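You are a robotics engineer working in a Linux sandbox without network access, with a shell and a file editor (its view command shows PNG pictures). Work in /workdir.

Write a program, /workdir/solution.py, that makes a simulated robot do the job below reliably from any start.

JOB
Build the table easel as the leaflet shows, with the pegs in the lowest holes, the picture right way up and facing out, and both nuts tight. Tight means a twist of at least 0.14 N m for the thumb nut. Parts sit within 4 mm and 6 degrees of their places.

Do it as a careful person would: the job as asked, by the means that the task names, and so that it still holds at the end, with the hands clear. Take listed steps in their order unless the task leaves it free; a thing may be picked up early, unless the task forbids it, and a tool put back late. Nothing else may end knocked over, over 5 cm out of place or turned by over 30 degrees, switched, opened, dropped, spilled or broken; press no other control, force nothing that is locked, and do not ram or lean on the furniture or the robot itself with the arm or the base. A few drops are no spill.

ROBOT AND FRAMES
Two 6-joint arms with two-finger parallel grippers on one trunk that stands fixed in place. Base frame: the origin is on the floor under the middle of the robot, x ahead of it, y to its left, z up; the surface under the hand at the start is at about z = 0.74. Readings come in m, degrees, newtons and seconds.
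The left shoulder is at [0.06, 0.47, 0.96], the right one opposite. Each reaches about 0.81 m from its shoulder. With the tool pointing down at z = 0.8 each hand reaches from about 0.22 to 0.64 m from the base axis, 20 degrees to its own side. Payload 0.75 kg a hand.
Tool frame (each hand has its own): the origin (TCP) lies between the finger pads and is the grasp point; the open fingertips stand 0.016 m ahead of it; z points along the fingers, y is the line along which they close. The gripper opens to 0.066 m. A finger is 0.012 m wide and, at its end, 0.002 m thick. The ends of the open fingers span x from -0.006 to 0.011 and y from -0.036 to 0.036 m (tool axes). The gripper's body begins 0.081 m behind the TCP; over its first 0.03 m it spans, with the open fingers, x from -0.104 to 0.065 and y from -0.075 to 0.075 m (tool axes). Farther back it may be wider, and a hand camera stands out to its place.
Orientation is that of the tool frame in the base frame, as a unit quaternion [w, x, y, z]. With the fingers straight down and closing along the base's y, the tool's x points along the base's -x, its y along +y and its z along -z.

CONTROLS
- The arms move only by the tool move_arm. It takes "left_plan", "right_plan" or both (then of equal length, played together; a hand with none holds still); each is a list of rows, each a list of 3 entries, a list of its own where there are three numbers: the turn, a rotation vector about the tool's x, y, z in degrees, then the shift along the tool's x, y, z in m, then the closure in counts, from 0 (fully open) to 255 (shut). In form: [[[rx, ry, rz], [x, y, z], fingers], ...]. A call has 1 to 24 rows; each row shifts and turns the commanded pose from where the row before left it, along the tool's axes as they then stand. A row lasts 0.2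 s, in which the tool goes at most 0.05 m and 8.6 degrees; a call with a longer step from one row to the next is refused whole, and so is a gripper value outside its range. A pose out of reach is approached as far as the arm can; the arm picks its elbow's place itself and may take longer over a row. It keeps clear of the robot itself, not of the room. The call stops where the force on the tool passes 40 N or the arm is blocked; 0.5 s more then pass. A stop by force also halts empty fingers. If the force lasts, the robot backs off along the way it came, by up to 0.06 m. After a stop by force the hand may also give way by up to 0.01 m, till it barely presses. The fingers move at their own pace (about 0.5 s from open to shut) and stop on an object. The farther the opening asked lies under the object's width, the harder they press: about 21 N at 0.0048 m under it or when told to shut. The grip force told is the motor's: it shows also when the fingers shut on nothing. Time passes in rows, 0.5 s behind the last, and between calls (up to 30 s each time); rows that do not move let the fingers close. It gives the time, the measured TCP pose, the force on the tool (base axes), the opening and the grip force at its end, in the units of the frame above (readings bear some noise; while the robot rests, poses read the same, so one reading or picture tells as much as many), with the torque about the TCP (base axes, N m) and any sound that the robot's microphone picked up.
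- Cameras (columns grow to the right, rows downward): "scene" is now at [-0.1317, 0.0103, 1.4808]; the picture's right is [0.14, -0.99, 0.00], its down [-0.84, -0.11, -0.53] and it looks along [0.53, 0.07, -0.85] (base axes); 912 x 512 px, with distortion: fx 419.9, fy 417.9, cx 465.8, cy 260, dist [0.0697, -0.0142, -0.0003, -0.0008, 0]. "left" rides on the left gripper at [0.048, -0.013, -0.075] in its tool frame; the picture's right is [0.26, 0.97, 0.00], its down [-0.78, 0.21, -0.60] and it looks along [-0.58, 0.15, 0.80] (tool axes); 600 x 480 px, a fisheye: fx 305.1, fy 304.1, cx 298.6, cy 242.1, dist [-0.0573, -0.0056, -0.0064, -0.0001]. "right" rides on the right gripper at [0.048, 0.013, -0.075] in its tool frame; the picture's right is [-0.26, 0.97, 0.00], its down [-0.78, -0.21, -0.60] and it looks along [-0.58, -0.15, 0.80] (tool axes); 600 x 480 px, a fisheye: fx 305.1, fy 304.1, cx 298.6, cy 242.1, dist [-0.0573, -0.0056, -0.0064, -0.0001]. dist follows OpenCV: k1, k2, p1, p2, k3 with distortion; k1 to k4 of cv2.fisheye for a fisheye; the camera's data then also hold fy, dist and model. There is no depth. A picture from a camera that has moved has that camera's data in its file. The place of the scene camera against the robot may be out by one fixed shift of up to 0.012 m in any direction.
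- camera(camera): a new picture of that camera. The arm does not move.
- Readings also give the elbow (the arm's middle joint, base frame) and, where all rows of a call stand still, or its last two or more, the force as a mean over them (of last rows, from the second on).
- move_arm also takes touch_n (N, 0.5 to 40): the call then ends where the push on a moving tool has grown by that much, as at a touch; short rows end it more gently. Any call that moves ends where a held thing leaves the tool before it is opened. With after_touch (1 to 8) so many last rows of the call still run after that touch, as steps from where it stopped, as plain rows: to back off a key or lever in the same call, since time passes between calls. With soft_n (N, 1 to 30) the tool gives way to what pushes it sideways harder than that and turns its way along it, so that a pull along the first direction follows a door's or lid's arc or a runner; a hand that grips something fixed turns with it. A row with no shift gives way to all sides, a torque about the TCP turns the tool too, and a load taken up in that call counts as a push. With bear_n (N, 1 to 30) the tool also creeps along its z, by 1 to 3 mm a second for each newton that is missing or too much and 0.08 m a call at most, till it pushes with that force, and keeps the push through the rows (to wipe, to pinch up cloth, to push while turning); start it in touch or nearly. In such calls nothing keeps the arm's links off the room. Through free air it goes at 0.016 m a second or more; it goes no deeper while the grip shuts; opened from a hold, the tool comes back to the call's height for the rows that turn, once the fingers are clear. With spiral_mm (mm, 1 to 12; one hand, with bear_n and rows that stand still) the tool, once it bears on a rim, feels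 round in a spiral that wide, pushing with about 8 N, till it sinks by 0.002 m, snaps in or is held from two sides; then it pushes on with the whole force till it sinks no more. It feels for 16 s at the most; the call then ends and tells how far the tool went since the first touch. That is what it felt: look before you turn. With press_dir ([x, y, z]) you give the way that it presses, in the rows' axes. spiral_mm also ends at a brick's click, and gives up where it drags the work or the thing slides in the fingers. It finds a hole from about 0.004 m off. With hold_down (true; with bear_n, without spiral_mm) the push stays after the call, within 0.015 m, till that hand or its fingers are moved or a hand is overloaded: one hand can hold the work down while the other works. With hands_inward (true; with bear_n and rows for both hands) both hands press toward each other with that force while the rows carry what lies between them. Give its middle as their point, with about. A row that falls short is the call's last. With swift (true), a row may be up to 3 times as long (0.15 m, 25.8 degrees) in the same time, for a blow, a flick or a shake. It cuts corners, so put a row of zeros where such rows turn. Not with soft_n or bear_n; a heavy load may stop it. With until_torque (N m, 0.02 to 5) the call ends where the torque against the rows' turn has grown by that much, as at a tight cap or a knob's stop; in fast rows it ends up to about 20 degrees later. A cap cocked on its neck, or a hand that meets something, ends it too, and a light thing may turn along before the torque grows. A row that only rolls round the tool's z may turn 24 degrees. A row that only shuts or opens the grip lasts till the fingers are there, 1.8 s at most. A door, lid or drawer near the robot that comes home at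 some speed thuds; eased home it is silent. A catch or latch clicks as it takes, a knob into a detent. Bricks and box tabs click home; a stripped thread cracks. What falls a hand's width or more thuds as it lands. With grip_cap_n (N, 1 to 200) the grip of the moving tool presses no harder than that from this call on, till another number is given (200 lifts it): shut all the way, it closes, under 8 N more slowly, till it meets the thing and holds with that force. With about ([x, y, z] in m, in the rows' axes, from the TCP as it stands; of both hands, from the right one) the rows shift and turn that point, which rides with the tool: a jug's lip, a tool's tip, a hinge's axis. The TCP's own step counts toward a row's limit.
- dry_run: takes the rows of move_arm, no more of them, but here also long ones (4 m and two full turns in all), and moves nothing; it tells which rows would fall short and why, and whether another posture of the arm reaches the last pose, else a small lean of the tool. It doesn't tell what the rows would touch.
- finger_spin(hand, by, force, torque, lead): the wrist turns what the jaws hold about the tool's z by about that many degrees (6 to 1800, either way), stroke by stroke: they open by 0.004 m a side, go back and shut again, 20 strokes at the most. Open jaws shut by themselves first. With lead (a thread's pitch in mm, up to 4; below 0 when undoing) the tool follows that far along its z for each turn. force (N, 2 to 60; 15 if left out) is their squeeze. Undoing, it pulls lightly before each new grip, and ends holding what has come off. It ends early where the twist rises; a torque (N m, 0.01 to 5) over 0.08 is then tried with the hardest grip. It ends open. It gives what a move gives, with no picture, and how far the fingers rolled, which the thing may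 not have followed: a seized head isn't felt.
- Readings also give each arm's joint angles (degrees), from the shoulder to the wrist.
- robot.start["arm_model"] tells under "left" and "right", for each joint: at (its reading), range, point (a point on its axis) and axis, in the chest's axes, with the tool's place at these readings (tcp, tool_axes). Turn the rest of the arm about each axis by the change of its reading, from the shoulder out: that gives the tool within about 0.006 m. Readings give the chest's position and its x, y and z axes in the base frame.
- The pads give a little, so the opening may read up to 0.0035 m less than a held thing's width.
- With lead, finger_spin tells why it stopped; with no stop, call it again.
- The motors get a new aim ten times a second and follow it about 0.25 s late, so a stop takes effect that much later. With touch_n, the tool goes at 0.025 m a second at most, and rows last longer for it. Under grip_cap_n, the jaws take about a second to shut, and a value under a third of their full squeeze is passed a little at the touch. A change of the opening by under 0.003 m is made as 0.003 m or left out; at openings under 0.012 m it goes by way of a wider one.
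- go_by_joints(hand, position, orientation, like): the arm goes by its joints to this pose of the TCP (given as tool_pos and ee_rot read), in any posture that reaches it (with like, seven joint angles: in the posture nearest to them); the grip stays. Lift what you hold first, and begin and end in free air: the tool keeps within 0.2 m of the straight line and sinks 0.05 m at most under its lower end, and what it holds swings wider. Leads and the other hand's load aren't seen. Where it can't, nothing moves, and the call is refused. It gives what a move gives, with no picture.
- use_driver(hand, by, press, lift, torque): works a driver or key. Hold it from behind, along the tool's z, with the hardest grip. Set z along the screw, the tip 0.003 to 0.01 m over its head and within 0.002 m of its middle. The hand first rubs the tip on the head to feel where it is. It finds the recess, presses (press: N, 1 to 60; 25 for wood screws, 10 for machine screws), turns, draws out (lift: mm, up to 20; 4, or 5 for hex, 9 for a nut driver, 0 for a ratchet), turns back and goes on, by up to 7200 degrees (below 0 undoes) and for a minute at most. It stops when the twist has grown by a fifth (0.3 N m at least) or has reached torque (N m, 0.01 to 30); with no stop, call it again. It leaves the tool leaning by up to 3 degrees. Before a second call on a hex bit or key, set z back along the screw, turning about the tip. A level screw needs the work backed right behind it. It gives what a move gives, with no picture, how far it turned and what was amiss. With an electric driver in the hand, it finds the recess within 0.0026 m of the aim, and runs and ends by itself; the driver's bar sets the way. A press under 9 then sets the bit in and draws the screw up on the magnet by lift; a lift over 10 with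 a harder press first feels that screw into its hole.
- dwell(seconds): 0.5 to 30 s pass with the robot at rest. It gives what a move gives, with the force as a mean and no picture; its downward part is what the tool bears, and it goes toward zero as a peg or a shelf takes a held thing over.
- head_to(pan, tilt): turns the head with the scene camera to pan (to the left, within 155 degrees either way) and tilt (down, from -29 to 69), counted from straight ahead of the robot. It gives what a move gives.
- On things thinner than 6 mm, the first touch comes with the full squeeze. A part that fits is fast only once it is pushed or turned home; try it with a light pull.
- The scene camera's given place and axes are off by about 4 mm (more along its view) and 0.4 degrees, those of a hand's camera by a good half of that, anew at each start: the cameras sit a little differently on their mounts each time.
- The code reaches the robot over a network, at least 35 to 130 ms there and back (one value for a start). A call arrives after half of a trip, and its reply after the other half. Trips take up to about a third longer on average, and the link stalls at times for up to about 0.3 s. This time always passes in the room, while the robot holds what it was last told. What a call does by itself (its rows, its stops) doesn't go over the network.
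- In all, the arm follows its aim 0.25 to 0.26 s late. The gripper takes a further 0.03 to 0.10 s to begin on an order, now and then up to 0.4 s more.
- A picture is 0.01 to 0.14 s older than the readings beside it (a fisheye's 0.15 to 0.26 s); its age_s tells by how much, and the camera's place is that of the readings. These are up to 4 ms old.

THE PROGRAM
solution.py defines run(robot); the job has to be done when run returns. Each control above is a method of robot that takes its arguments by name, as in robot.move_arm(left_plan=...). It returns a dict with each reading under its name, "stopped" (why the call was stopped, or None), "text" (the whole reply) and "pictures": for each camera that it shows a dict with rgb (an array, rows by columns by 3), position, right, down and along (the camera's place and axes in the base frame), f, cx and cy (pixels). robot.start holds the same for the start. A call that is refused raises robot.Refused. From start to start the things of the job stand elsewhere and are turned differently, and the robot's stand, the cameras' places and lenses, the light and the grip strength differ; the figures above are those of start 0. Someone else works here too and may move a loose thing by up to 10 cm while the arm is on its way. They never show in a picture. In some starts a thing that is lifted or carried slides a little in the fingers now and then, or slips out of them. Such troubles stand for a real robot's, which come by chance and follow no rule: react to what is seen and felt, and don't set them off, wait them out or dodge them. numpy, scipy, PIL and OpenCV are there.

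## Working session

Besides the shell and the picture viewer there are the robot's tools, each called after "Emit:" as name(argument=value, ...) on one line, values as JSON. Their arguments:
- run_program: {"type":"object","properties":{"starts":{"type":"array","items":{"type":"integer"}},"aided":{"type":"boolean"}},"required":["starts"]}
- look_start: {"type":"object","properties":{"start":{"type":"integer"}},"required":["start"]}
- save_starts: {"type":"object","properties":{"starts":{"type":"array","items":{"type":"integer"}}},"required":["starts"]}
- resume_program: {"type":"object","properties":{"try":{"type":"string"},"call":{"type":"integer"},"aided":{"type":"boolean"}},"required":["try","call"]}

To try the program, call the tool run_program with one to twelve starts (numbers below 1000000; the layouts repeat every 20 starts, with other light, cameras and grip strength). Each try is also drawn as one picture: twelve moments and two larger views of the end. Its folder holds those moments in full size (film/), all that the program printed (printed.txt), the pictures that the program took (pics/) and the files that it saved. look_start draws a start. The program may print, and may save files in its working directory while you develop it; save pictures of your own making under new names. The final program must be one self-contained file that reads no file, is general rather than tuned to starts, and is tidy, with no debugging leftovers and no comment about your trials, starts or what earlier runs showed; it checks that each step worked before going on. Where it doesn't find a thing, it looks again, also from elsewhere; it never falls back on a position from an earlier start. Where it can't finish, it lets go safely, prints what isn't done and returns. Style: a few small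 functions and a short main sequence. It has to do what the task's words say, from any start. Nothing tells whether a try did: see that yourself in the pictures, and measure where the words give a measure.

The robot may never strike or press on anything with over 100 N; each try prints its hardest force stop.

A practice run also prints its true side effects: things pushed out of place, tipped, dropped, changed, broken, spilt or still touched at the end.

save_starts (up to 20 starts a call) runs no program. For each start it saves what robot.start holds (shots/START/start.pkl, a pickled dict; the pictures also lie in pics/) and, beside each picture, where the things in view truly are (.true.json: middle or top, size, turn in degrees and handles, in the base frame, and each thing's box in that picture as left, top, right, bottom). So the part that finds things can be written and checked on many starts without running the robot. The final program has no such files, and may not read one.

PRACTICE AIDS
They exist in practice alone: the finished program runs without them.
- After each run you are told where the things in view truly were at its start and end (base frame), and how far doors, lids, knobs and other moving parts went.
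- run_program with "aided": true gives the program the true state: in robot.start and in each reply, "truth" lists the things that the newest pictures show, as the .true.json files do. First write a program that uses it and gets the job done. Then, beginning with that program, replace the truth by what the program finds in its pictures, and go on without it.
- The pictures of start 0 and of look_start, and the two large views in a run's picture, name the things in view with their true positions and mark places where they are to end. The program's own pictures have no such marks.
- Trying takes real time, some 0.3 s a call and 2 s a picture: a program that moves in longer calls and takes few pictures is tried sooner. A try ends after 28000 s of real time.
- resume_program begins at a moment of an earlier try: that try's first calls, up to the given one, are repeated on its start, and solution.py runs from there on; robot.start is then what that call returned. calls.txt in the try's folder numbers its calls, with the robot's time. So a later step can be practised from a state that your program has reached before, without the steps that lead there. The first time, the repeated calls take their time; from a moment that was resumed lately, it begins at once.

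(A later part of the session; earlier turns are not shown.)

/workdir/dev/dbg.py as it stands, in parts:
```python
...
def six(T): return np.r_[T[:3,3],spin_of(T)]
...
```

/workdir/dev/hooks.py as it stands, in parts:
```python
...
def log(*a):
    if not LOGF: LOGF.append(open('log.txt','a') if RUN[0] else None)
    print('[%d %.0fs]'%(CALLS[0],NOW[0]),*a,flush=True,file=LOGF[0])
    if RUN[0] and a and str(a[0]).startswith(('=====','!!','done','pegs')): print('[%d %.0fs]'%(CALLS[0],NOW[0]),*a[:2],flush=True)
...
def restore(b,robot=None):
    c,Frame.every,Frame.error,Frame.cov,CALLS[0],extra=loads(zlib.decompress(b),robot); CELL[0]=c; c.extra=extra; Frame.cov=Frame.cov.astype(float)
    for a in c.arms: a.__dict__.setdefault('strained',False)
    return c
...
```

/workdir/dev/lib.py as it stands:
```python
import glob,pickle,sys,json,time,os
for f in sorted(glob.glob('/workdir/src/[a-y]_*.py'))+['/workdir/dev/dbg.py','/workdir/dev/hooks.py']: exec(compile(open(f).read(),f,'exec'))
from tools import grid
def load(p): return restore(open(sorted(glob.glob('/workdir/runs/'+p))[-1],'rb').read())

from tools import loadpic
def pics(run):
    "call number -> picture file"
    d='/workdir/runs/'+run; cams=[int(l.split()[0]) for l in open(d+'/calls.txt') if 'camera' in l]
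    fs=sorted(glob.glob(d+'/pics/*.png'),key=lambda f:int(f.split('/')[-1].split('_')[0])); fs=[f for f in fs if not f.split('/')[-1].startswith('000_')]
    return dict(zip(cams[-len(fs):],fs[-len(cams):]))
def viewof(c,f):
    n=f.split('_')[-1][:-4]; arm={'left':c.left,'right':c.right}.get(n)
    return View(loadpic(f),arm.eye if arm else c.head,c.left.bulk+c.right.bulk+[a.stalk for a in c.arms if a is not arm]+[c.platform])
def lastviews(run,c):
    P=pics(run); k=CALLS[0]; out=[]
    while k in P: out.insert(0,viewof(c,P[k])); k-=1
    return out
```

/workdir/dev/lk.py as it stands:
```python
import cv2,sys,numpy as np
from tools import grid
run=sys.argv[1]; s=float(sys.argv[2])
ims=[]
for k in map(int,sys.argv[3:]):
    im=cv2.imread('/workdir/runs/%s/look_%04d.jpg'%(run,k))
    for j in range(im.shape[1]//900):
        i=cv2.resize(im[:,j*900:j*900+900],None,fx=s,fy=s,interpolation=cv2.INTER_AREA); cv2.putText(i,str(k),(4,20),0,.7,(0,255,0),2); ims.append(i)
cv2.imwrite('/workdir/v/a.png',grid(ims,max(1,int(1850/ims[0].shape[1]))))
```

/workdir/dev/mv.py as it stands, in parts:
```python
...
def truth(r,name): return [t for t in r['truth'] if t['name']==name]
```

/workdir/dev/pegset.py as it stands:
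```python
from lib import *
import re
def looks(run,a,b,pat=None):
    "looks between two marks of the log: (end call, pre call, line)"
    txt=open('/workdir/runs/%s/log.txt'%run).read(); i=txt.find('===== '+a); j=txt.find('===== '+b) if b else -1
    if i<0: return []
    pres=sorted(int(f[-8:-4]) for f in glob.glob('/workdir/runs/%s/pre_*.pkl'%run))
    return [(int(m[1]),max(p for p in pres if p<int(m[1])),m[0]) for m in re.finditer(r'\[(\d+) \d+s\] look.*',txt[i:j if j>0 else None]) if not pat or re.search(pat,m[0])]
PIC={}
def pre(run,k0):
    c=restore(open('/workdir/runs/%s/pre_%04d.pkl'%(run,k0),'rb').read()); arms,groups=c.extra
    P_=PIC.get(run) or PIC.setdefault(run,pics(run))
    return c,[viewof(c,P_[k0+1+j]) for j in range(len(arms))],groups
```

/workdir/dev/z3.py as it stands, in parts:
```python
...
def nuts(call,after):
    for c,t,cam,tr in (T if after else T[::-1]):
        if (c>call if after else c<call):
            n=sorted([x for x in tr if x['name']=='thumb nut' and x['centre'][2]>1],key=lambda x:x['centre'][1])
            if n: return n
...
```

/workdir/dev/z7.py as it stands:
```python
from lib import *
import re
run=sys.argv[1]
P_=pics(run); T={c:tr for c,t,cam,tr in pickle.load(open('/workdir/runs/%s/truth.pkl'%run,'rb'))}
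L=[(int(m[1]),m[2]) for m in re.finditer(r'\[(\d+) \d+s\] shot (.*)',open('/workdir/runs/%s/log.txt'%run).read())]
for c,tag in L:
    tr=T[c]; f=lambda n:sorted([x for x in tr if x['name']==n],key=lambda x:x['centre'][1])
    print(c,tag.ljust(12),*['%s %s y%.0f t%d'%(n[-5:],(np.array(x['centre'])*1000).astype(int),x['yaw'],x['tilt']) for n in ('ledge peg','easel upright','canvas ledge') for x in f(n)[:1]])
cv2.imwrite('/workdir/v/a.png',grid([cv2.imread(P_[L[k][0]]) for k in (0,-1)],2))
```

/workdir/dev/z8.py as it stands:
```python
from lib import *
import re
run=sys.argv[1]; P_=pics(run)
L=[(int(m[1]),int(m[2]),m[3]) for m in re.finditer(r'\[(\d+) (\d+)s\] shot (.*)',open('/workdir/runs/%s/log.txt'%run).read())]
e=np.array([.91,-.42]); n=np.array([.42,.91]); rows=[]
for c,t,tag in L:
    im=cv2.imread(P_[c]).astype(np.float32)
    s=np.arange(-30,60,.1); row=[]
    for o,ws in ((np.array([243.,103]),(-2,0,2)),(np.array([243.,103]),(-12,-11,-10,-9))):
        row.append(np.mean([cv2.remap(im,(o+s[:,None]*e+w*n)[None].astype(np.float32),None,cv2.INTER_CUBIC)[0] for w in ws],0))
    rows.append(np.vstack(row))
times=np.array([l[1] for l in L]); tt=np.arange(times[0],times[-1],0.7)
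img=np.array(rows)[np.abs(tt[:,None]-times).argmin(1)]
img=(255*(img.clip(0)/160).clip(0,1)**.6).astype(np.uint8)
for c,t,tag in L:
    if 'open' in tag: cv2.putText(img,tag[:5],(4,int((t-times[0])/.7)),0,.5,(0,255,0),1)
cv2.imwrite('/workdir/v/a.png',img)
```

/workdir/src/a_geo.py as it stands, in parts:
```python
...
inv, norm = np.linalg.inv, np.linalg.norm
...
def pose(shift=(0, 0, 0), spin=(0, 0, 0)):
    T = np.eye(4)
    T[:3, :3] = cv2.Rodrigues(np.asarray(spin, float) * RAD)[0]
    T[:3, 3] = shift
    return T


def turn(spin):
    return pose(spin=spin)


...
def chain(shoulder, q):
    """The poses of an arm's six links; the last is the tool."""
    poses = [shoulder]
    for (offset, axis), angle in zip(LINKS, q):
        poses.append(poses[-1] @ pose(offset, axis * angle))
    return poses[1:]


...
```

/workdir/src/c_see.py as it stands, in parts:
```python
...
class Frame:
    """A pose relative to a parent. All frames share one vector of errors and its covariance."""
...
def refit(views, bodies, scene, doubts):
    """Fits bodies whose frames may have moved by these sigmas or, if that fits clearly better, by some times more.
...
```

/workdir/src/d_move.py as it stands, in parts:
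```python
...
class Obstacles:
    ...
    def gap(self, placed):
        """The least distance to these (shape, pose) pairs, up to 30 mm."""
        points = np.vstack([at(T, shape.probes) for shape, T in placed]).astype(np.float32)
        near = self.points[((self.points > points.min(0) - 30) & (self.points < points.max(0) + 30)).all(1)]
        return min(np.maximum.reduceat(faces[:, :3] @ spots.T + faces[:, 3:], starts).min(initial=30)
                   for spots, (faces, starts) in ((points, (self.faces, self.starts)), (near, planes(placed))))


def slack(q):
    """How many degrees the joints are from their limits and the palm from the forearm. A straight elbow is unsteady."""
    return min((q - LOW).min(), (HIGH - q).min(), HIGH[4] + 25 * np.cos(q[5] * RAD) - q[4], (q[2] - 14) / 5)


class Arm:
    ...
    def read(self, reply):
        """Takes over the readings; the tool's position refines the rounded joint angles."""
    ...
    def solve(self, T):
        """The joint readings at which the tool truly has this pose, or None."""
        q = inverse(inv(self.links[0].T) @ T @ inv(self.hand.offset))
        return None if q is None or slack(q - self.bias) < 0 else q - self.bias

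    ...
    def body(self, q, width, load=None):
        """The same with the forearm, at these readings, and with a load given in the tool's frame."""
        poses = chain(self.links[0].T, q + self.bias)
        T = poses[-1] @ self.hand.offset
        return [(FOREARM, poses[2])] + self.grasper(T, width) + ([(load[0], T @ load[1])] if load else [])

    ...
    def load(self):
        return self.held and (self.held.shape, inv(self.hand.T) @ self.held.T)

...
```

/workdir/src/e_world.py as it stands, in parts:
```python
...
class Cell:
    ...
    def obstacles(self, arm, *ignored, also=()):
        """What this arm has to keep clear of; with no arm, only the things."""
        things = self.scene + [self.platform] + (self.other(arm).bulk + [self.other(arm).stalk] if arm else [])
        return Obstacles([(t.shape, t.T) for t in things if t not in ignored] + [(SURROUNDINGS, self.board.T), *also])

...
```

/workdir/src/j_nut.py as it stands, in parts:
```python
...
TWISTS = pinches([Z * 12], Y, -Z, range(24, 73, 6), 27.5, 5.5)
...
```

```bash
cd /workdir/dev; export OMP_NUM_THREADS=1; grep -v "look\|shot" ../runs/029_start0/log.txt | cut -c1-220; python z8.py 029_start0
```

```text
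[1118 1906s] true ([([0.422, 0.109, 1.035], 71.0)], [([0.37, 0.05, 0.776], -90.0)])
[1126 1919s] stroke 8 w 27.5 err [ 0.64 -0.08  0.62] [ 0.75 -0.47 -1.23] twist 0.08 7.6 h 6.95 base [29.66 -1.48  0.31]
[1140 1943s] stroke 8 w 25.5 err [-0.11  0.35 -0.63] [ 1.52 -1.34 -1.72] twist 0.10 8.2 h 6.82 base [29.43 -1.52  0.23]
[1152 1965s] stroke 8 w 27.3 err [-0.29 -0.33 -0.  ] [ 0.99 -0.39 -1.39] twist 0.10 7.4 h 6.51 base [29.35 -1.76  0.16]
[1155 1967s] true ([([0.423, 0.107, 1.034], 76.0)], [([0.37, 0.05, 0.776], -90.0)])
[1158 1971s] cranker 143 29.632638194155035 [-0.43 -0.75 -0.5 ] (array([-1.4,  0. , 16.4]), array([-23.36,  35.47,  60.74, -60.75,  99.62, -88.88]), array([1.75, 0.  , 0.23, 0.36, 3.92, 1.03]))
[1171 1992s]    tip [ 8.45 -2.03 14.21] want [ 7.39 -3.06 11.94] r 8.7
[1172 1993s]    tip [-2.62 -7.3  14.48] want [-3.06 -7.39 11.69] r 7.8
[1173 1995s]    tip [-8.39  2.4  12.52] want [-7.39  3.06 11.44] r 8.7
[1174 1996s]    tip [ 0.44  4.86 12.99] want [ 3.06  7.39 11.19] r 4.9
[1175 1998s]    tip [ 5.76 -0.27 13.09] want [ 8.  0. 11.] r 5.8
[1177 1999s] crank 3 1 h 6.47 ([([0.423, 0.11, 1.034], 76.0)], [([0.37, 0.05, 0.776], -90.0)])
[1178 1999s] true ([([0.423, 0.11, 1.034], 76.0)], [([0.37, 0.05, 0.776], -90.0)])
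[1184 2005s]    tip [ 7.41 -2.26 15.01] want [ 7.39 -3.06 11.94] r 7.7
[1185 2007s]    tip [-2.17 -7.48 15.53] want [-3.06 -7.39 11.69] r 7.8
[1186 2008s]    tip [-7.23  1.59 13.64] want [-7.39  3.06 11.44] r 7.4
[1187 2010s]    tip [ 0.91  3.77 13.86] want [ 3.06  7.39 11.19] r 3.9
[1188 2012s]    tip [ 6.58 -1.18 15.43] want [ 8.  0. 11.] r 6.7
[1190 2013s] crank 3 1 h 6.34 ([([0.423, 0.111, 1.034], 77.0)], [([0.37, 0.05, 0.776], -90.0)])
[1191 2013s] true ([([0.423, 0.111, 1.034], 77.0)], [([0.37, 0.05, 0.776], -90.0)])
[1197 2019s]    tip [ 8.57 -3.05 15.3 ] want [ 7.39 -3.06 12.94] r 9.1
[1198 2021s]    tip [-2.57 -6.73 14.09] want [-3.06 -7.39 12.69] r 7.2
[1199 2022s]    tip [-6.39  1.85 13.6 ] want [-7.39  3.06 12.44] r 6.6
[1200 2024s]    tip [ 0.43  3.44 13.76] want [ 3.06  7.39 12.19] r 3.5
[1201 2025s]    tip [ 5.04 -2.97 14.03] want [ 8.  0. 12.] r 5.9
[1203 2026s] crank 2 1 h 6.29 ([([0.423, 0.11, 1.034], 77.0)], [([0.37, 0.05, 0.776], -90.0)])
[1204 2026s] true ([([0.423, 0.11, 1.034], 77.0)], [([0.37, 0.05, 0.776], -90.0)])
[1211 2033s]    tip [ 9.19 -2.06 15.29] want [ 7.39 -3.06 10.94] r 9.4
[1212 2035s]    tip [-2.24 -6.23 14.25] want [-3.06 -7.39 10.69] r 6.6
[1213 2036s]    tip [-7.    0.71 14.04] want [-7.39  3.06 10.44] r 7.0
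[1214 2038s]    tip [ 0.68  3.33 14.05] want [ 3.06  7.39 10.19] r 3.4
[1215 2040s]    tip [ 5.3  -2.96 14.13] want [ 8.  0. 10.] r 6.1
[1217 2040s] crank 4 1 h 6.22 ([([0.423, 0.11, 1.034], 79.0)], [([0.37, 0.05, 0.776], -90.0)])
[1218 2040s] true ([([0.423, 0.11, 1.034], 79.0)], [([0.37, 0.05, 0.776], -90.0)])
[1226 2049s]    tip [ 8.62 -2.76 15.56] want [ 7.39 -3.06 11.94] r 9.1
[1227 2051s]    tip [-1.4  -5.98 14.04] want [-3.06 -7.39 11.69] r 6.1
[1228 2052s]    tip [-9.26  2.07 13.72] want [-7.39  3.06 11.44] r 9.5
[1229 2054s]    tip [ 1.31  3.91 14.05] want [ 3.06  7.39 11.19] r 4.1
[1230 2056s]    tip [ 4.9  -2.67 14.33] want [ 7.39 -3.06 10.94] r 5.6
[1231 2057s]    tip [-1.28 -6.42 14.04] want [-3.06 -7.39 10.69] r 6.5
[1232 2059s]    tip [-7.43  1.19 14.32] want [-7.39  3.06 10.44] r 7.5
[1233 2061s]    tip [ 1.72  3.06 14.03] want [ 3.06  7.39 10.19] r 3.5
[1234 2062s]    tip [ 6.38 -0.67 16.98] want [ 8.  0. 10.] r 6.4
[1236 2063s] crank 3 2 h 6.20 ([([0.423, 0.111, 1.034], 79.0)], [([0.37, 0.05, 0.776], -90.0)])
[1237 2063s] true ([([0.423, 0.111, 1.034], 79.0)], [([0.37, 0.05, 0.776], -90.0)])
[1244 2070s]    tip [ 8.7  -2.6  15.56] want [ 7.39 -3.06 11.94] r 9.1
[1245 2072s]    tip [-2.26 -6.5  14.45] want [-3.06 -7.39 11.69] r 6.9
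[1246 2074s]    tip [-8.44  1.96 13.73] want [-7.39  3.06 11.44] r 8.7
[1247 2075s]    tip [ 0.79  3.8  14.37] want [ 3.06  7.39 11.19] r 3.9
[1248 2077s]    tip [ 5.31 -0.85 14.45] want [ 8.  0. 11.] r 5.4
[1250 2078s] crank 3 1 h 6.14 ([([0.423, 0.11, 1.034], 79.0)], [([0.37, 0.05, 0.776], -90.0)])
[1251 2078s] true ([([0.423, 0.11, 1.034], 79.0)], [([0.37, 0.05, 0.776], -90.0)])
[1259 2086s]    tip [ 8.92 -2.47 15.24] want [ 7.39 -3.06 11.94] r 9.3
[1260 2088s]    tip [-2.76 -6.53 14.25] want [-3.06 -7.39 11.69] r 7.1
[1261 2089s]    tip [-8.75  1.77 13.8 ] want [-7.39  3.06 11.44] r 8.9
[1262 2091s]    tip [ 0.53  3.89 13.84] want [ 3.06  7.39 11.19] r 3.9
[1263 2092s]    tip [ 4.8  -1.45 14.22] want [ 8.  0. 11.] r 5.0
[1265 2093s] crank 3 1 h 6.18 ([([0.423, 0.11, 1.034], 79.0)], [([0.37, 0.05, 0.776], -90.0)])
[1266 2093s] true ([([0.423, 0.11, 1.034], 79.0)], [([0.37, 0.05, 0.776], -90.0)])
[1280 2111s]   tau [-0.08  0.12 -0.01] axis 0.04 lag [-0.72  0.98 -1.4  -0.4   0.21 -0.05] w 42.3 ([([0.423, 0.11, 1.034], 79.0)], [([0.37, 0.05, 0.776], -90.0)])
[1283 2113s]   tau [0.04 0.13 0.03] axis -0.04 lag [ 1.77 -1.    8.37 -1.05 -0.86 -0.28] w 42.3 ([([0.423, 0.11, 1.034], 79.0)], [([0.37, 0.05, 0.776], -90.0)])
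[1286 2115s]   tau [-0.11  0.17 -0.02] axis 0.06 lag [-0.17  0.79 -3.14  0.07  0.31 -0.18] w 42.3 ([([0.423, 0.11, 1.034], 79.0)], [([0.37, 0.05, 0.776], -90.0)])
[1289 2118s]   tau [-0.03  0.19 -0.04] axis 0.05 lag [ 0.67  1.05  4.24 -0.58 -0.43  0.07] w 42.3 ([([0.423, 0.11, 1.034], 79.0)], [([0.37, 0.05, 0.776], -90.0)])
[1292 2120s]   tau [-0.08 -0.03 -0.01] axis 0.03 lag [-1.03  3.56 -3.85  0.59  0.88 -0.07] w 42.3 ([([0.423, 0.11, 1.034], 79.0)], [([0.37, 0.05, 0.776], -90.0)])
[1295 2122s]   tau [-0.01  0.2  -0.03] axis 0.03 lag [ 1.39 -0.5   1.75 -0.33 -0.   -0.14] w 42.3 ([([0.423, 0.11, 1.034], 79.0)], [([0.37, 0.05, 0.776], -90.0)])
[1298 2124s] hard 0 -0.913545457642601 ([([0.423, 0.11, 1.034], 79.0)], [([0.37, 0.05, 0.776], -90.0)])
[1299 2124s] true ([([0.423, 0.11, 1.034], 79.0)], [([0.37, 0.05, 0.776], -90.0)])
[1312 2137s]   tau [-0.1   0.12 -0.05] axis 0.09 lag [ 0.13 -0.27 -0.05  0.16  0.3  -0.12] w 27.0 ([([0.423, 0.109, 1.034], 74.0)], [([0.37, 0.05, 0.776], -90.0)])
[1315 2139s]   tau [-0.17  0.18 -0.06] axis 0.12 lag [ 0.14 -0.55 -0.3   0.05  0.03  0.02] w 27.0 ([([0.423, 0.109, 1.034], 69.0)], [([0.37, 0.05, 0.776], -90.0)])
[1318 2141s]   tau [-0.1   0.19 -0.02] axis 0.06 lag [ 0.02  0.35 -0.12 -0.13  0.08  0.15] w 27.0 ([([0.423, 0.11, 1.034], 65.0)], [([0.37, 0.05, 0.776], -90.0)])
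[1321 2143s]   tau [ 0.    0.16 -0.1 ] axis 0.09 lag [-0.38  0.4  -0.62  0.04  0.01  0.11] w 27.0 ([([0.423, 0.109, 1.034], 59.0)], [([0.37, 0.05, 0.776], -90.0)])
[1324 2146s]   tau [-0.13  0.25 -0.04] axis 0.09 lag [-0.07 -0.09 -0.1   0.03  0.03  0.03] w 27.0 ([([0.423, 0.109, 1.034], 55.0)], [([0.37, 0.05, 0.776], -90.0)])
[1327 2148s]   tau [-0.1   0.05 -0.03] axis 0.06 lag [ 0.49  0.08 -0.09 -0.05  0.04 -0.14] w 26.7 ([([0.423, 0.109, 1.034], 49.0)], [([0.37, 0.05, 0.776], -90.0)])
[1330 2150s] hard 1 -0.913545457642601 ([([0.423, 0.11, 1.034], 50.0)], [([0.37, 0.05, 0.776], -90.0)])
[1331 2150s] true ([([0.423, 0.11, 1.034], 50.0)], [([0.37, 0.05, 0.776], -90.0)])
[1340 2160s]   tau [-0.2   0.04 -0.02] axis 0.10 lag [ 0.92 -0.32 -0.95  0.19  0.28 -0.04] w 25.2 ([([0.423, 0.109, 1.034], 44.0)], [([0.37, 0.05, 0.776], -90.0)])
[1343 2163s]   tau [-0.17  0.21 -0.03] axis 0.10 lag [ 0.47 -0.03 -1.23 -0.02  0.09 -0.04] w 25.2 ([([0.423, 0.11, 1.034], 39.0)], [([0.37, 0.05, 0.776], -90.0)])
[1346 2165s]   tau [-0.12 -0.05 -0.  ] axis 0.05 lag [ 0.48  0.2  -1.27  0.1   0.16 -0.13] w 25.2 ([([0.423, 0.11, 1.034], 34.0)], [([0.37, 0.05, 0.776], -90.0)])
[1349 2167s]   tau [-0.09  0.2   0.01] axis 0.03 lag [-0.31  0.6  -1.28  0.03  0.02  0.02] w 25.2 ([([0.422, 0.11, 1.034], 29.0)], [([0.37, 0.05, 0.776], -90.0)])
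[1352 2169s]   tau [-0.12 -0.2  -0.  ] axis 0.05 lag [ 0.68  0.53 -1.03  0.05  0.16 -0.05] w 25.2 ([([0.423, 0.111, 1.034], 24.0)], [([0.37, 0.05, 0.776], -90.0)])
[1355 2171s]   tau [-0.26 -0.24  0.04] axis 0.07 lag [-0.66  0.46 -0.64  0.24  0.09 -0.45] w 25.2 ([([0.422, 0.11, 1.035], 19.0)], [([0.37, 0.05, 0.776], -90.0)])
[1358 2173s] hard 2 -0.913545457642601 ([([0.422, 0.111, 1.034], 19.0)], [([0.37, 0.05, 0.776], -90.0)])
[1359 2173s] true ([([0.422, 0.111, 1.034], 19.0)], [([0.37, 0.05, 0.776], -90.0)])
[1373 2188s]   tau [-0.27  0.17  0.03] axis 0.08 lag [-0.04  1.18 -2.27  0.27  0.32 -0.05] w 27.0 ([([0.423, 0.111, 1.034], 14.0)], [([0.37, 0.05, 0.776], -90.0)])
[1376 2190s]   tau [-0.22  0.18  0.03] axis 0.06 lag [-0.04  1.28 -2.37  0.24  0.36 -0.11] w 27.0 ([([0.422, 0.111, 1.034], 9.0)], [([0.37, 0.05, 0.776], -90.0)])
[1379 2192s]   tau [-0.22  0.22  0.  ] axis 0.08 lag [ 0.25  0.76 -2.37  0.32  0.34 -0.07] w 27.0 ([([0.423, 0.111, 1.034], 4.0)], [([0.37, 0.05, 0.776], -90.0)])
[1382 2194s]   tau [-0.16  0.18  0.02] axis 0.05 lag [ 0.32  1.11 -2.54  0.3   0.35 -0.17] w 27.0 ([([0.423, 0.111, 1.034], -1.0)], [([0.37, 0.05, 0.776], -90.0)])
[1385 2196s]   tau [-0.11 -0.2  -0.  ] axis 0.05 lag [-0.27 -0.01 -1.98  0.04  0.16 -0.15] w 27.0 ([([0.422, 0.11, 1.035], -7.0)], [([0.37, 0.05, 0.776], -90.0)])
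[1388 2199s]   tau [-0.08 -0.01 -0.02] axis 0.06 lag [ 0.45 -0.55 -2.09  0.04  0.18  0.13] w 27.0 ([([0.423, 0.109, 1.034], -11.0)], [([0.37, 0.05, 0.776], -90.0)])
[1391 2201s] hard 3 -0.913545457642601 ([([0.423, 0.11, 1.034], -11.0)], [([0.37, 0.05, 0.776], -90.0)])
[1392 2201s] true ([([0.423, 0.11, 1.034], -11.0)], [([0.37, 0.05, 0.776], -90.0)])
[1406 2216s]   tau [-0.22  0.14  0.  ] axis 0.09 lag [-0.41  0.24 -0.85  0.23  0.19 -0.07] w 26.7 ([([0.423, 0.109, 1.034], -16.0)], [([0.37, 0.05, 0.776], -90.0)])
[1409 2218s]   tau [-0.15  0.17 -0.04] axis 0.10 lag [-0.12  0.14 -1.02  0.26  0.11 -0.03] w 26.7 ([([0.423, 0.109, 1.034], -21.0)], [([0.37, 0.05, 0.776], -90.0)])
[1412 2220s]   tau [-0.2   0.16  0.  ] axis 0.08 lag [-0.09  0.21 -1.29  0.25  0.33 -0.27] w 26.7 ([([0.423, 0.109, 1.034], -26.0)], [([0.37, 0.05, 0.776], -90.0)])
[1415 2222s]   tau [-0.13 -0.05  0.01] axis 0.04 lag [-0.66  0.32 -1.07  0.12 -0.02 -0.16] w 26.7 ([([0.423, 0.109, 1.034], -31.0)], [([0.37, 0.05, 0.776], -90.0)])
[1418 2225s]   tau [-0.11 -0.2   0.  ] axis 0.04 lag [-0.79  0.29 -0.82  0.23  0.12  0.02] w 26.7 ([([0.423, 0.109, 1.034], -36.0)], [([0.37, 0.05, 0.776], -90.0)])
[1421 2227s]   tau [-0.1  -0.14 -0.03] axis 0.07 lag [-0.26  0.12 -0.91  0.19  0.05  0.04] w 26.7 ([([0.423, 0.109, 1.034], -41.0)], [([0.37, 0.05, 0.776], -90.0)])
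[1424 2229s] hard 4 -0.913545457642601 ([([0.423, 0.109, 1.034], -40.0)], [([0.37, 0.05, 0.776], -90.0)])
[1425 2229s] true ([([0.423, 0.109, 1.034], -40.0)], [([0.37, 0.05, 0.776], -90.0)])
[1426 2232s] done
```

```bash
cd /workdir/dev; export OMP_NUM_THREADS=1; python z7.py 029_start0 | cut -c1-120; python z8.py 029_start0; python - <<'E'
import pickle,numpy as np,re
for s in (0,7,14,5,17):
    run='026_start%d'%s
    T=pickle.load(open('/workdir/runs/%s/truth.pkl'%run,'rb')); marks=[(int(m[2]),m[3]) for m in re.finditer(r'\[(\d+) (\d+)s\] (?:===== )(\w+)',open('/workdir/runs/%s/log.txt'%run).read())]
    t0=[t for t,n in marks if n=='ledge'][0]; print(run,[m for m in marks if m[0]>=t0]); o=[]
    for call,t,cam,tr in T:
        ups=sorted([x for x in tr if x['name']=='easel upright' and x['centre'][2]>0.88],key=lambda x:x['centre'][1])
        if len(ups)<2 or t<t0: continue
        a,b=(np.array(u['centre'][:2]) for u in ups); y=(b-a)/np.linalg.norm(b-a); x=np.array([y[1],-y[0]])
        L=[x_['tilt'] for x_ in tr if x_['name']=='canvas ledge']
        for p in tr:
            if p['name']=='ledge peg' and p['centre'][2]>0.81 and abs((np.array(p['centre'][:2])-a)@y)<0.006: o.append((t,-((np.array(p['centre'][:2])-a)@x)*1000-15,L[0] if L else np.nan))
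    o=np.array(o)
    print('  ',' '.join('%d:%.1f/%.0f'%(t,m[:,1].mean(),np.nanmean(m[:,2])) for t in range(t0//100*100,3100,100) for m in [o[(o[:,0]>=t)&(o[:,0]<t+100)]] if len(m)))
E
```

```text
1118 first open   e peg [380 -10 830] y-86 t85 right [401 -10 897] y90 t8 ledge [384  50 850] y-90 t8
1155 strokes open e peg [379 -11 830] y-86 t85 right [401 -11 897] y90 t9 ledge [384  49 850] y-90 t9
1178 crank open   e peg [379 -10 830] y-86 t85 right [401 -10 897] y90 t9 ledge [384  50 850] y-90 t9
1191 crank open   e peg [379 -10 830] y-86 t85 right [401 -10 897] y90 t9 ledge [384  50 850] y-90 t9
1204 crank open   e peg [379 -10 830] y-86 t85 right [401 -10 897] y90 t9 ledge [384  50 850] y-90 t9
1218 crank open   e peg [379 -10 830] y-86 t85 right [401 -10 897] y90 t9 ledge [384  50 850] y-90 t9
1237 crank open   e peg [378 -10 830] y-86 t85 right [401 -10 897] y90 t9 ledge [384  50 850] y-90 t9
1251 crank open   e peg [378 -10 830] y-86 t85 right [401 -10 897] y90 t9 ledge [384  50 850] y-90 t9
1266 crank open   e peg [378 -10 830] y-86 t85 right [401 -10 897] y90 t9 ledge [384  50 850] y-90 t9
1299 hard open    e peg [378 -10 830] y-86 t85 right [401 -10 897] y90 t9 ledge [384  50 850] y-90 t9
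1331 hard open    e peg [378 -10 830] y-86 t85 right [401 -10 897] y90 t9 ledge [384  50 850] y-90 t9
1359 hard open    e peg [377 -10 830] y-86 t85 right [401 -10 897] y90 t9 ledge [384  51 850] y-90 t9
1392 hard open    e peg [377 -10 830] y-86 t86 right [401 -10 897] y90 t9 ledge [384  50 850] y-90 t9
1425 hard open    e peg [377 -11 830] y-86 t86 right [401 -10 897] y90 t9 ledge [384  50 850] y-90 t9
026_start0 [(648, 'ledge'), (837, 'canvas'), (934, 'clamp'), (1028, 'rail'), (1179, 'nut0'), (1782, 'nut1')]
   600:2.0/0 700:2.0/46 800:1.9/8 900:0.9/7 1000:1.0/8 1100:1.0/8 1200:1.0/8 1300:3.0/9 1400:3.4/9 1500:4.2/9 1600:5.4/9 1700:5.8/9 1800:6.0/8 1900:7.0/9 2000:7.8/9 2100:9.0/9 2200:10.0/9 2300:10.8/9 2400:12.0/9 2500:12.4/9 2600:13.2/9 2700:15.6/9
026_start7 [(643, 'ledge'), (868, 'canvas'), (949, 'clamp'), (1036, 'rail'), (1130, 'nut0'), (1753, 'nut1')]
   600:1.0/0 700:1.0/28 800:0.8/9 900:0.7/7 1000:0.8/8 1100:1.9/8 1200:2.0/8 1300:2.5/8 1400:3.3/9 1500:4.2/9 1600:5.3/9 1700:5.8/9 1800:6.2/9 1900:7.0/9 2000:7.6/9 2100:8.9/9 2200:10.3/9 2300:11.7/9 2400:14.0/9 2500:16.0/9
026_start14 [(816, 'ledge'), (996, 'canvas'), (1080, 'clamp'), (1244, 'rail'), (1378, 'nut0'), (1991, 'nut1')]
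   800:1.0/24 900:1.0/19 1000:0.9/6 1100:1.0/6 1200:1.1/7 1300:1.3/8 1400:2.0/8 1500:2.0/9 1600:3.1/9 1700:3.8/9 1800:4.4/9 1900:5.4/9 2000:6.0/9 2100:6.0/9 2200:7.2/9 2300:8.0/9 2400:9.4/9 2500:10.7/9 2600:11.0/9
026_start5 [(694, 'ledge'), (933, 'canvas'), (1080, 'clamp'), (1233, 'rail'), (1381, 'nut0'), (2044, 'nut1')]
   600:1.0/0 700:1.0/47 800:1.8/10 900:1.3/8 1000:1.2/6 1100:1.3/8 1200:1.3/8 1300:1.3/9 1400:1.3/9 1500:1.4/9 1600:2.2/9 1700:3.0/9 1800:3.8/9 1900:5.1/9 2000:5.4/8 2100:6.3/9 2200:7.4/9 2300:8.3/9 2400:9.1/9 2500:10.8/9 2600:12.9/9 2700:16.7/9 2800:20.1/9 2900:20.8/9 3000:21.2/9
026_start17 [(657, 'ledge'), (839, 'canvas'), (916, 'clamp'), (1158, 'rail'), (1247, 'nut0'), (1893, 'nut1')]
   600:2.0/0 700:2.0/45 800:1.5/8 900:0.8/5 1000:0.3/5 1100:1.0/5 1200:1.0/5 1900:2.0/9 2000:2.8/9 2100:4.4/9 2200:5.2/9 2300:5.7/9 2400:7.2/9 2500:7.7/9 2600:6.8/9
```

View /workdir/v/a.png

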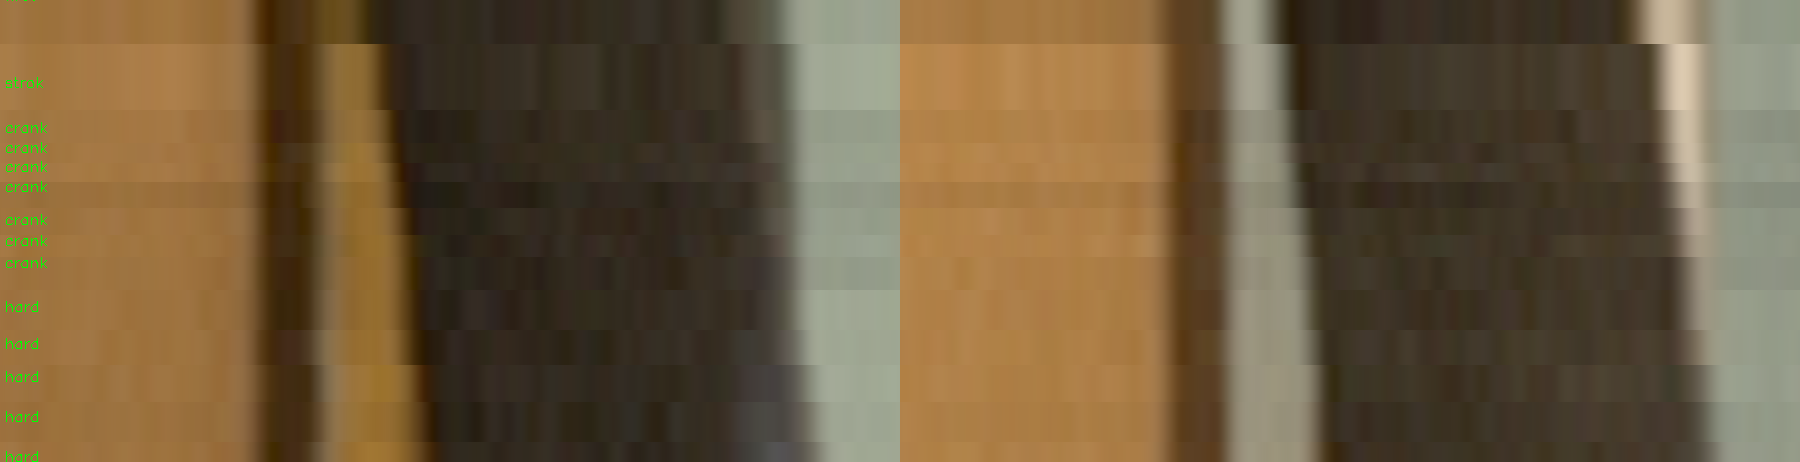

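```bash
cd /workdir/dev; export OMP_NUM_THREADS=1; cat > z10.py <<'E'
from lib import *
for run,k in (('026_start14',1628),('026_start2',1510),('026_start17',1127)):
    pres=sorted(int(f[-8:-4]) for f in glob.glob('/workdir/runs/%s/pre_*.pkl'%run))
    for p in (max(p for p in pres if p<k),min(p for p in pres if p>=k)):
        c=restore(open('/workdir/runs/%s/pre_%04d.pkl'%(run,p),'rb').read())
        for a in c.arms:
            P_=chain(a.mount,a.q); print(run,p,a.name,a.q.round(),'slack %.1f'%slack(a.q),'elbow',P_[2][:3,3].round(),'wrist',P_[4][:3,3].round(),'tcp',P_[5][:3,3].round())
    M=pickle.load(open('/workdir/runs/%s/moves.pkl'%run,'rb'))
E
python z10.py; grep -A3 -B3 "^\[1127 " ../runs/026_start17/log.txt | cut -c1-400;  grep  "^\[1510 " ../runs/026_start2/log.txt | cut -c1-400; grep -h '!!' ../runs/02[56]*/log.txt ../runs/025*/printed.txt | cut -c1-250 | sed 's/^\[[^]]*\]//' | sed 's/[0-9.]\+/N/g' | sort | uniq -c | sort -rn | head -30
```

```text
026_start14 1625 left [ -16.   29.  127. -104.   69.  132.] slack 22.7 elbow [ 250.  415. 1194.] wrist [366. 382. 919.] tcp [384. 188. 873.]
026_start14 1625 right [  73.   50.   97. -112.   71.  156.] slack 11.5 elbow [ 140. -214. 1107.] wrist [190. -57. 856.] tcp [385. -20. 841.]
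026_start14 1629 left [ -16.   29.  127. -104.   69.  132.] slack 22.7 elbow [ 250.  415. 1194.] wrist [366. 382. 919.] tcp [384. 188. 873.]
026_start14 1629 right [  73.   49.   99. -110.   72.  158.] slack 10.3 elbow [ 136. -216. 1113.] wrist [181. -62. 859.] tcp [378. -28. 843.]
026_start2 1500 left [ -31.   32.   89.  -59.   64. -136.] slack 15.0 elbow [ 241.  362. 1182.] wrist [ 460.  230. 1025.] tcp [403.  84. 901.]
026_start2 1500 right [  75.   42.  106.  -86.   74. -128.] slack 18.5 elbow [ 122. -234. 1144.] wrist [163. -81. 889.] tcp [ 353. -111.  836.]
026_start2 1517 left [ -19.   36.  108.  -86.   65. -141.] slack 18.7 elbow [ 273.  398. 1167.] wrist [441. 341. 925.] tcp [422. 157. 849.]
026_start2 1517 right [  82.   51.   81.  -81.   77. -144.] slack 13.3 elbow [  97. -201. 1101.] wrist [128.  20. 900.] tcp [320.   5. 848.]
026_start17 1125 left [ 17.  22. 137. -60.  52. -23.] slack 12.8 elbow [ 222.  520. 1215.] wrist [322. 551. 934.] tcp [333. 411. 791.]
026_start17 1125 right [ -6. -27. 126.   1.  76.  -5.] slack 22.5 elbow [ -21. -462. 1255.] wrist [ 273. -491. 1205.] tcp [ 290. -489. 1006.]
026_start17 1143 left [-43.  17. 126.  29.  58.  59.] slack 22.4 elbow [ 167.  370. 1228.] wrist [298. 248. 988.] tcp [311. 347. 815.]
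026_start17 1143 right [ 60.  60.  50.  41.  34. -60.] slack 6.0 elbow [ 207. -220. 1058.] wrist [349.  22. 954.] tcp [349. 167. 817.]
[1118 1893s] ===== nut1 Mon Dec 28 09:40:31 2026 cpu 335 rss 304
[1118 1893s] plan nut1 17.131951020650234 [('left', array([-0., -3.,  8.]), array([-0. , -0.7, -0.7]))]
[1126 1911s] look ['l'] nut1 0.90
[1127 1914s] !! stopped in row 8 (left hand): the force on the tool passed its limit at 46 N (the readings are from after the stop); the commanded pose is now the measured one ['stopped in row 8 (left hand): the force on the tool passed its limit at 46 N (the readings are from after the stop); the commanded pose is now the measured one']
[1127 1914s] TROUBLE the left arm was stopped: stopped in row 8 (left hand): the force on the tool passed its limit at 46 N (the readings are from after the stop); the commanded pose is now the measured one
[1145 1949s] look ['l', 'r'] nut1 0.89
[1145 1949s] plan nut1 14.855163943539242 [('left', array([0., 3., 8.]), array([ 0. ,  0.7, -0.7]))]
[1153 1966s] look ['l'] nut1 0.91
[1510 2480s] !! None ["right hand out of reach, approached as far as the arm can: row 2 (row 2: the arm would meet the robot's body; short by 0.003 m and 1.0 degrees)"]
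      4  !! None ["right hand out of reach, approached as far as the arm can: row N (row N: the arm would meet the robot's body; short by N m and N degrees)"]
      3  !! stopped in row N (left hand): the held thing left the tool; the commanded pose is now the measured one ['stopped in row N (left hand): the held thing left the tool; the commanded pose is now the measured one']
      2  !! None ['the right wrist leant on something, up to N N']
      1  !! stopped in row N (right hand): the held thing left the tool; the commanded pose is now the measured one ['stopped in row N (right hand): the held thing left the tool; the commanded pose is now the measured one']
      1  !! stopped in row N (left hand): the force on the tool passed its limit at N N (the readings are from after the stop); the commanded pose is now the measured one ['stopped in row N (left hand): the force on the tool passed its limit at 
      1  !! None ['the right forearm leant on something, up to N N']
      1  !! None ["right hand out of reach, approached as far as the arm can: row N (row N: the arm would meet the robot's body; short by N m and N degrees)", 'the right wrist leant on something, up to N N']
      1  !! None ["right hand out of reach, approached as far as the arm can: row N (row N: the arm would meet the robot's body; short by N m and N degrees)", 'the right forearm leant on something, up to N N']
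```

```bash
cd /workdir/dev; export OMP_NUM_THREADS=1; cat > z11.py <<'E'
from pegset import *
run='026_start17'
c,views,groups=pre(run,1125); a=c.left; nut=c.nuts[1]
print('nut',six(nut.T),'hand',six(a.hand.T),a.q,a.width,'aim',six(a.aim),'fk',six(chain(a.mount,a.q)[-1]))
print(refit(views,*groups[0][:1],c.scene,groups[0][1])); print('nut',six(nut.T), 'rel',six(inv(a.hand.T)@nut.T))
c=load(run+'/snap_1127_trouble.pkl'); a=c.left
print('nut',six(c.nuts[1].T),'hand',six(a.hand.T),a.q,'rel',six(inv(a.hand.T)@c.nuts[1].T),'gap',[c.obstacles(a,c.nuts[1]).gap([b]) for b in a.body(a.q,a.width)])
M=pickle.load(open('/workdir/runs/%s/moves.pkl'%run,'rb'))
for i,m in enumerate(M):
    if m[0]=='left' and abs(m[4]-(17,22,137,-60,52,-23)).max()<1.5: print(i,m[1],m[2][-1],m[3],m[4])
T=pickle.load(open('/workdir/runs/%s/truth.pkl'%run,'rb'))
for k,t,cam,tr in T:
    if 1120<k<1150: print(k,cam,[(x['centre'],x['tilt']) for x in tr if x['name']=='thumb nut' and x['centre'][2]<.9],[(x['centre'],x['yaw']) for x in tr if 'board' in x['name']])
E
python z11.py; sed -n 1119,1130p ../runs/026_start17/calls.txt; python lk.py 026_start17 1 1126
```

```text
nut [327.64 360.43 739.88   3.82  -0.28   0.79] hand [ 327.78  406.81  791.31  101.93 -101.62   41.89] [ 17.12  22.39 137.21 -60.29  52.   -22.7 ] 35.2 aim [ 338.54  412.01  795.59  103.96 -101.33   45.44] fk [ 333.08  411.1   791.11  103.66 -100.53   44.44]
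0.8823529411764706
nut [326.59 355.07 741.72 -19.87   3.21   0.57] rel [   2.95    2.25   71.61 -113.61  117.12  -28.32]
nut [326.   355.47 741.97 -20.16   2.44  -1.37] hand [335.45 402.77 783.23  91.82 -89.28  51.44] [ 22.02  34.7  131.   -64.49  65.59 -14.7 ] rel [ -12.27    9.08   61.62 -106.39  103.51  -40.13] gap [np.float32(4.365967), np.float32(-2.1325073), np.float32(30.0), np.float32(30.0), np.float32(30.0), np.float32(30.0), np.float32(30.0)]
443 [  7.09 -28.32 127.    -3.41  75.12   7.7 ] [ 16.81  22.35 137.47 -60.71  52.01 -23.03] [ 16.96  22.42 137.56 -60.89  51.76 -23.22] [ 16.92  22.35 137.12 -60.28  51.97 -23.3 ]
444 [ 16.92  22.35 137.12 -60.28  51.97 -23.3 ] [ 16.81  22.35 137.47 -60.71  52.01 -23.03] [ 16.67  21.39 137.56 -60.89  51.98 -22.71] [ 17.04  22.43 137.19 -60.49  51.96 -22.9 ]
1126 left [([0.327, 0.36, 0.749], 14)] []
1134 scene [([0.327, 0.36, 0.749], 14)] []
1144 left [([0.327, 0.36, 0.749], 14)] [([0.389, -0.05, 0.764], -90.0)]
1145 right [([0.327, 0.36, 0.749], 14)] [([0.389, -0.05, 0.764], -90.0)]
1119 1900.5 s move_arm
1120 1903.3 s move_arm
1121 1904.1 s move_arm
1122 1905.1 s move_arm
1123 1909.6 s move_arm
1124 1910.4 s move_arm
1125 1911.4 s move_arm
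1126 1911.5 s camera
1127 1914.4 s move_arm
1128 1915.4 s move_arm
1129 1917.3 s move_arm
1130 1918.1 s go_by_joints
```

View /workdir/v/a.png

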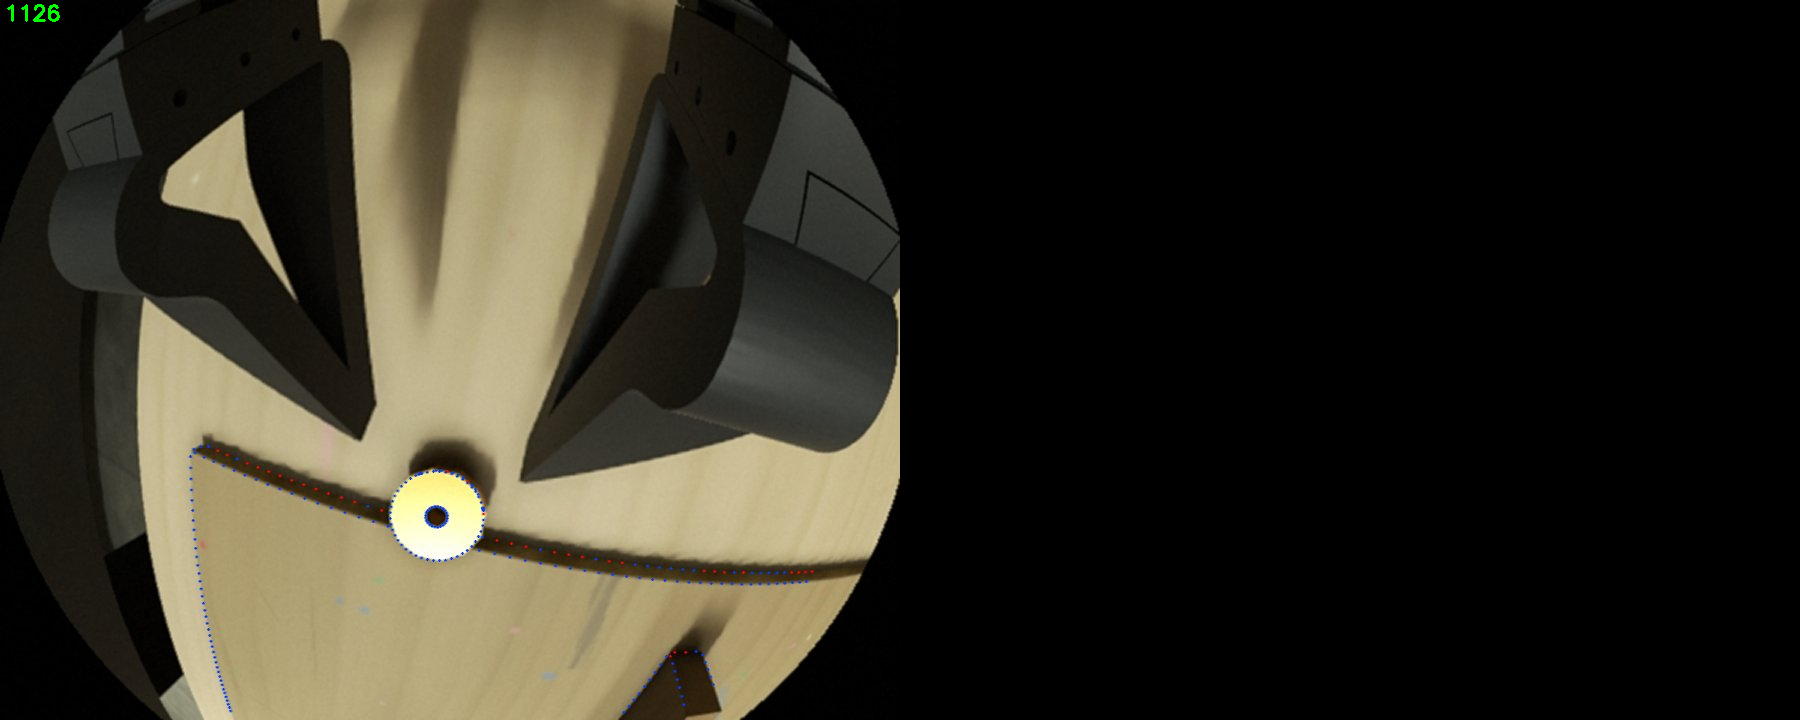

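```bash
cd /workdir/dev; export OMP_NUM_THREADS=1; cat > z12.py <<'E'
from lib import *
c=load('026_start13/snap_*_tight.pkl')
B=c.board.nominal.copy(); Frame.error[c.board.slot]=0
for xb in (339,389,439,489):
  for yb in (-50,0,50):
    c.board.nominal=pose((xb,yb,749))
    for k,nut in enumerate(c.nuts):
        obstacles=c.obstacles(None,nut); out=[]
        def free(arm, T):
            postures = [arm.solve(nut.T @ pose(Z * height) @ T) for height in (4, -7)]
            return all(q is not None and slack(q) > 4.5 for q in postures) and obstacles.gap(arm.body(postures[1], 42)[:3]) > 8
        for arm in c.arms:
            r={}
            for grasp in TWISTS:
                fl=[free(arm,turn(-Z*a)@grasp.T) for a in np.arange(0,360,7.5)]
                n=max([len(list(run)) for ok,run in groupby(fl*2) if ok],default=0); L=round(np.degrees(np.arccos(-grasp.T[2,2])))
                r[L]=max(r.get(L,0),n)
            out.append(arm.name[0]+' '+' '.join('%d:%d'%(L,(n-1)*7.5) for L,n in r.items() if n>1))
        print(xb,yb,k,' | '.join(out))
E
python z12.py
```

```text
339 -50 0 l 54:37 60:45 66:15 72:22 | r 24:135 30:150 36:150 42:165 48:165 54:165 60:165 66:82 72:82
339 -50 1 l 24:7 30:75 36:90 42:105 48:120 54:120 60:135 66:60 72:60 | r 36:60 42:82 48:67 54:75 60:82 66:37 72:37
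339 0 0 l 42:45 48:52 54:60 60:67 66:30 72:37 | r 24:82 30:112 36:127 42:127 48:142 54:142 60:142 66:67 72:67
339 0 1 l 24:97 30:120 36:127 42:142 48:142 54:150 60:157 66:67 72:75 | r 42:37 48:52 54:60 60:60 66:22 72:30
339 50 0 l 30:37 36:75 42:97 48:75 54:75 60:82 66:45 72:52 | r 30:52 36:82 42:97 48:105 54:120 60:120 66:60 72:60
339 50 1 l 24:157 30:165 36:165 42:165 48:172 54:180 60:180 66:75 72:75 | r 54:30 60:45 66:7 72:15
389 -50 0 l 60:37 66:7 72:15 | r 24:82 30:97 36:112 42:127 48:142 54:142 60:142 66:67 72:67
389 -50 1 l 36:52 42:75 48:97 54:97 60:112 66:52 72:52 | r 42:45 48:60 54:67 60:75 66:30 72:37
389 0 0 l 48:30 54:52 60:60 66:30 72:30 | r 30:60 36:82 42:105 48:105 54:120 60:120 66:60 72:60
389 0 1 l 24:15 30:75 36:90 42:105 48:120 54:127 60:135 66:60 72:60 | r 48:7 54:45 60:52 66:15 72:22
389 50 0 l 36:7 42:60 48:60 54:67 60:75 66:45 72:37 | r 36:22 42:67 48:82 54:97 60:105 66:52 72:45
389 50 1 l 24:97 30:112 36:127 42:142 48:142 54:150 60:157 66:67 72:75 | r 60:15 72:7
439 -50 0 l 72:7 | r 30:30 36:75 42:90 48:105 54:120 60:120 66:60 72:60
439 -50 1 l 42:15 48:60 54:75 60:90 66:97 72:37 | r 48:15 54:52 60:60 66:22 72:30
439 0 0 l 60:45 66:15 72:22 | r 36:7 42:52 48:82 54:97 60:97 66:112 72:45
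439 0 1 l 36:37 42:67 48:90 54:97 60:112 66:52 72:52 | r 60:22 66:7 72:15
439 50 0 l 48:37 54:60 60:67 66:37 72:30 | r 48:45 54:60 60:75 66:90 72:45
439 50 1 l 30:60 36:90 42:105 48:112 54:120 60:127 66:60 72:60 | r 
489 -50 0 l  | r 42:45 48:67 54:82 60:97 66:105 72:45
489 -50 1 l 54:30 60:52 66:67 72:30 | r 60:30 66:15 72:15
489 0 0 l 72:15 | r 48:30 54:60 60:75 66:90 72:45
489 0 1 l 48:45 54:67 60:82 66:90 72:37 | r 
489 50 0 l 60:45 66:22 72:22 | r 54:7 60:45 66:60 72:30
489 50 1 l 36:15 42:60 48:75 54:90 60:105 66:52 72:52 | r 
```

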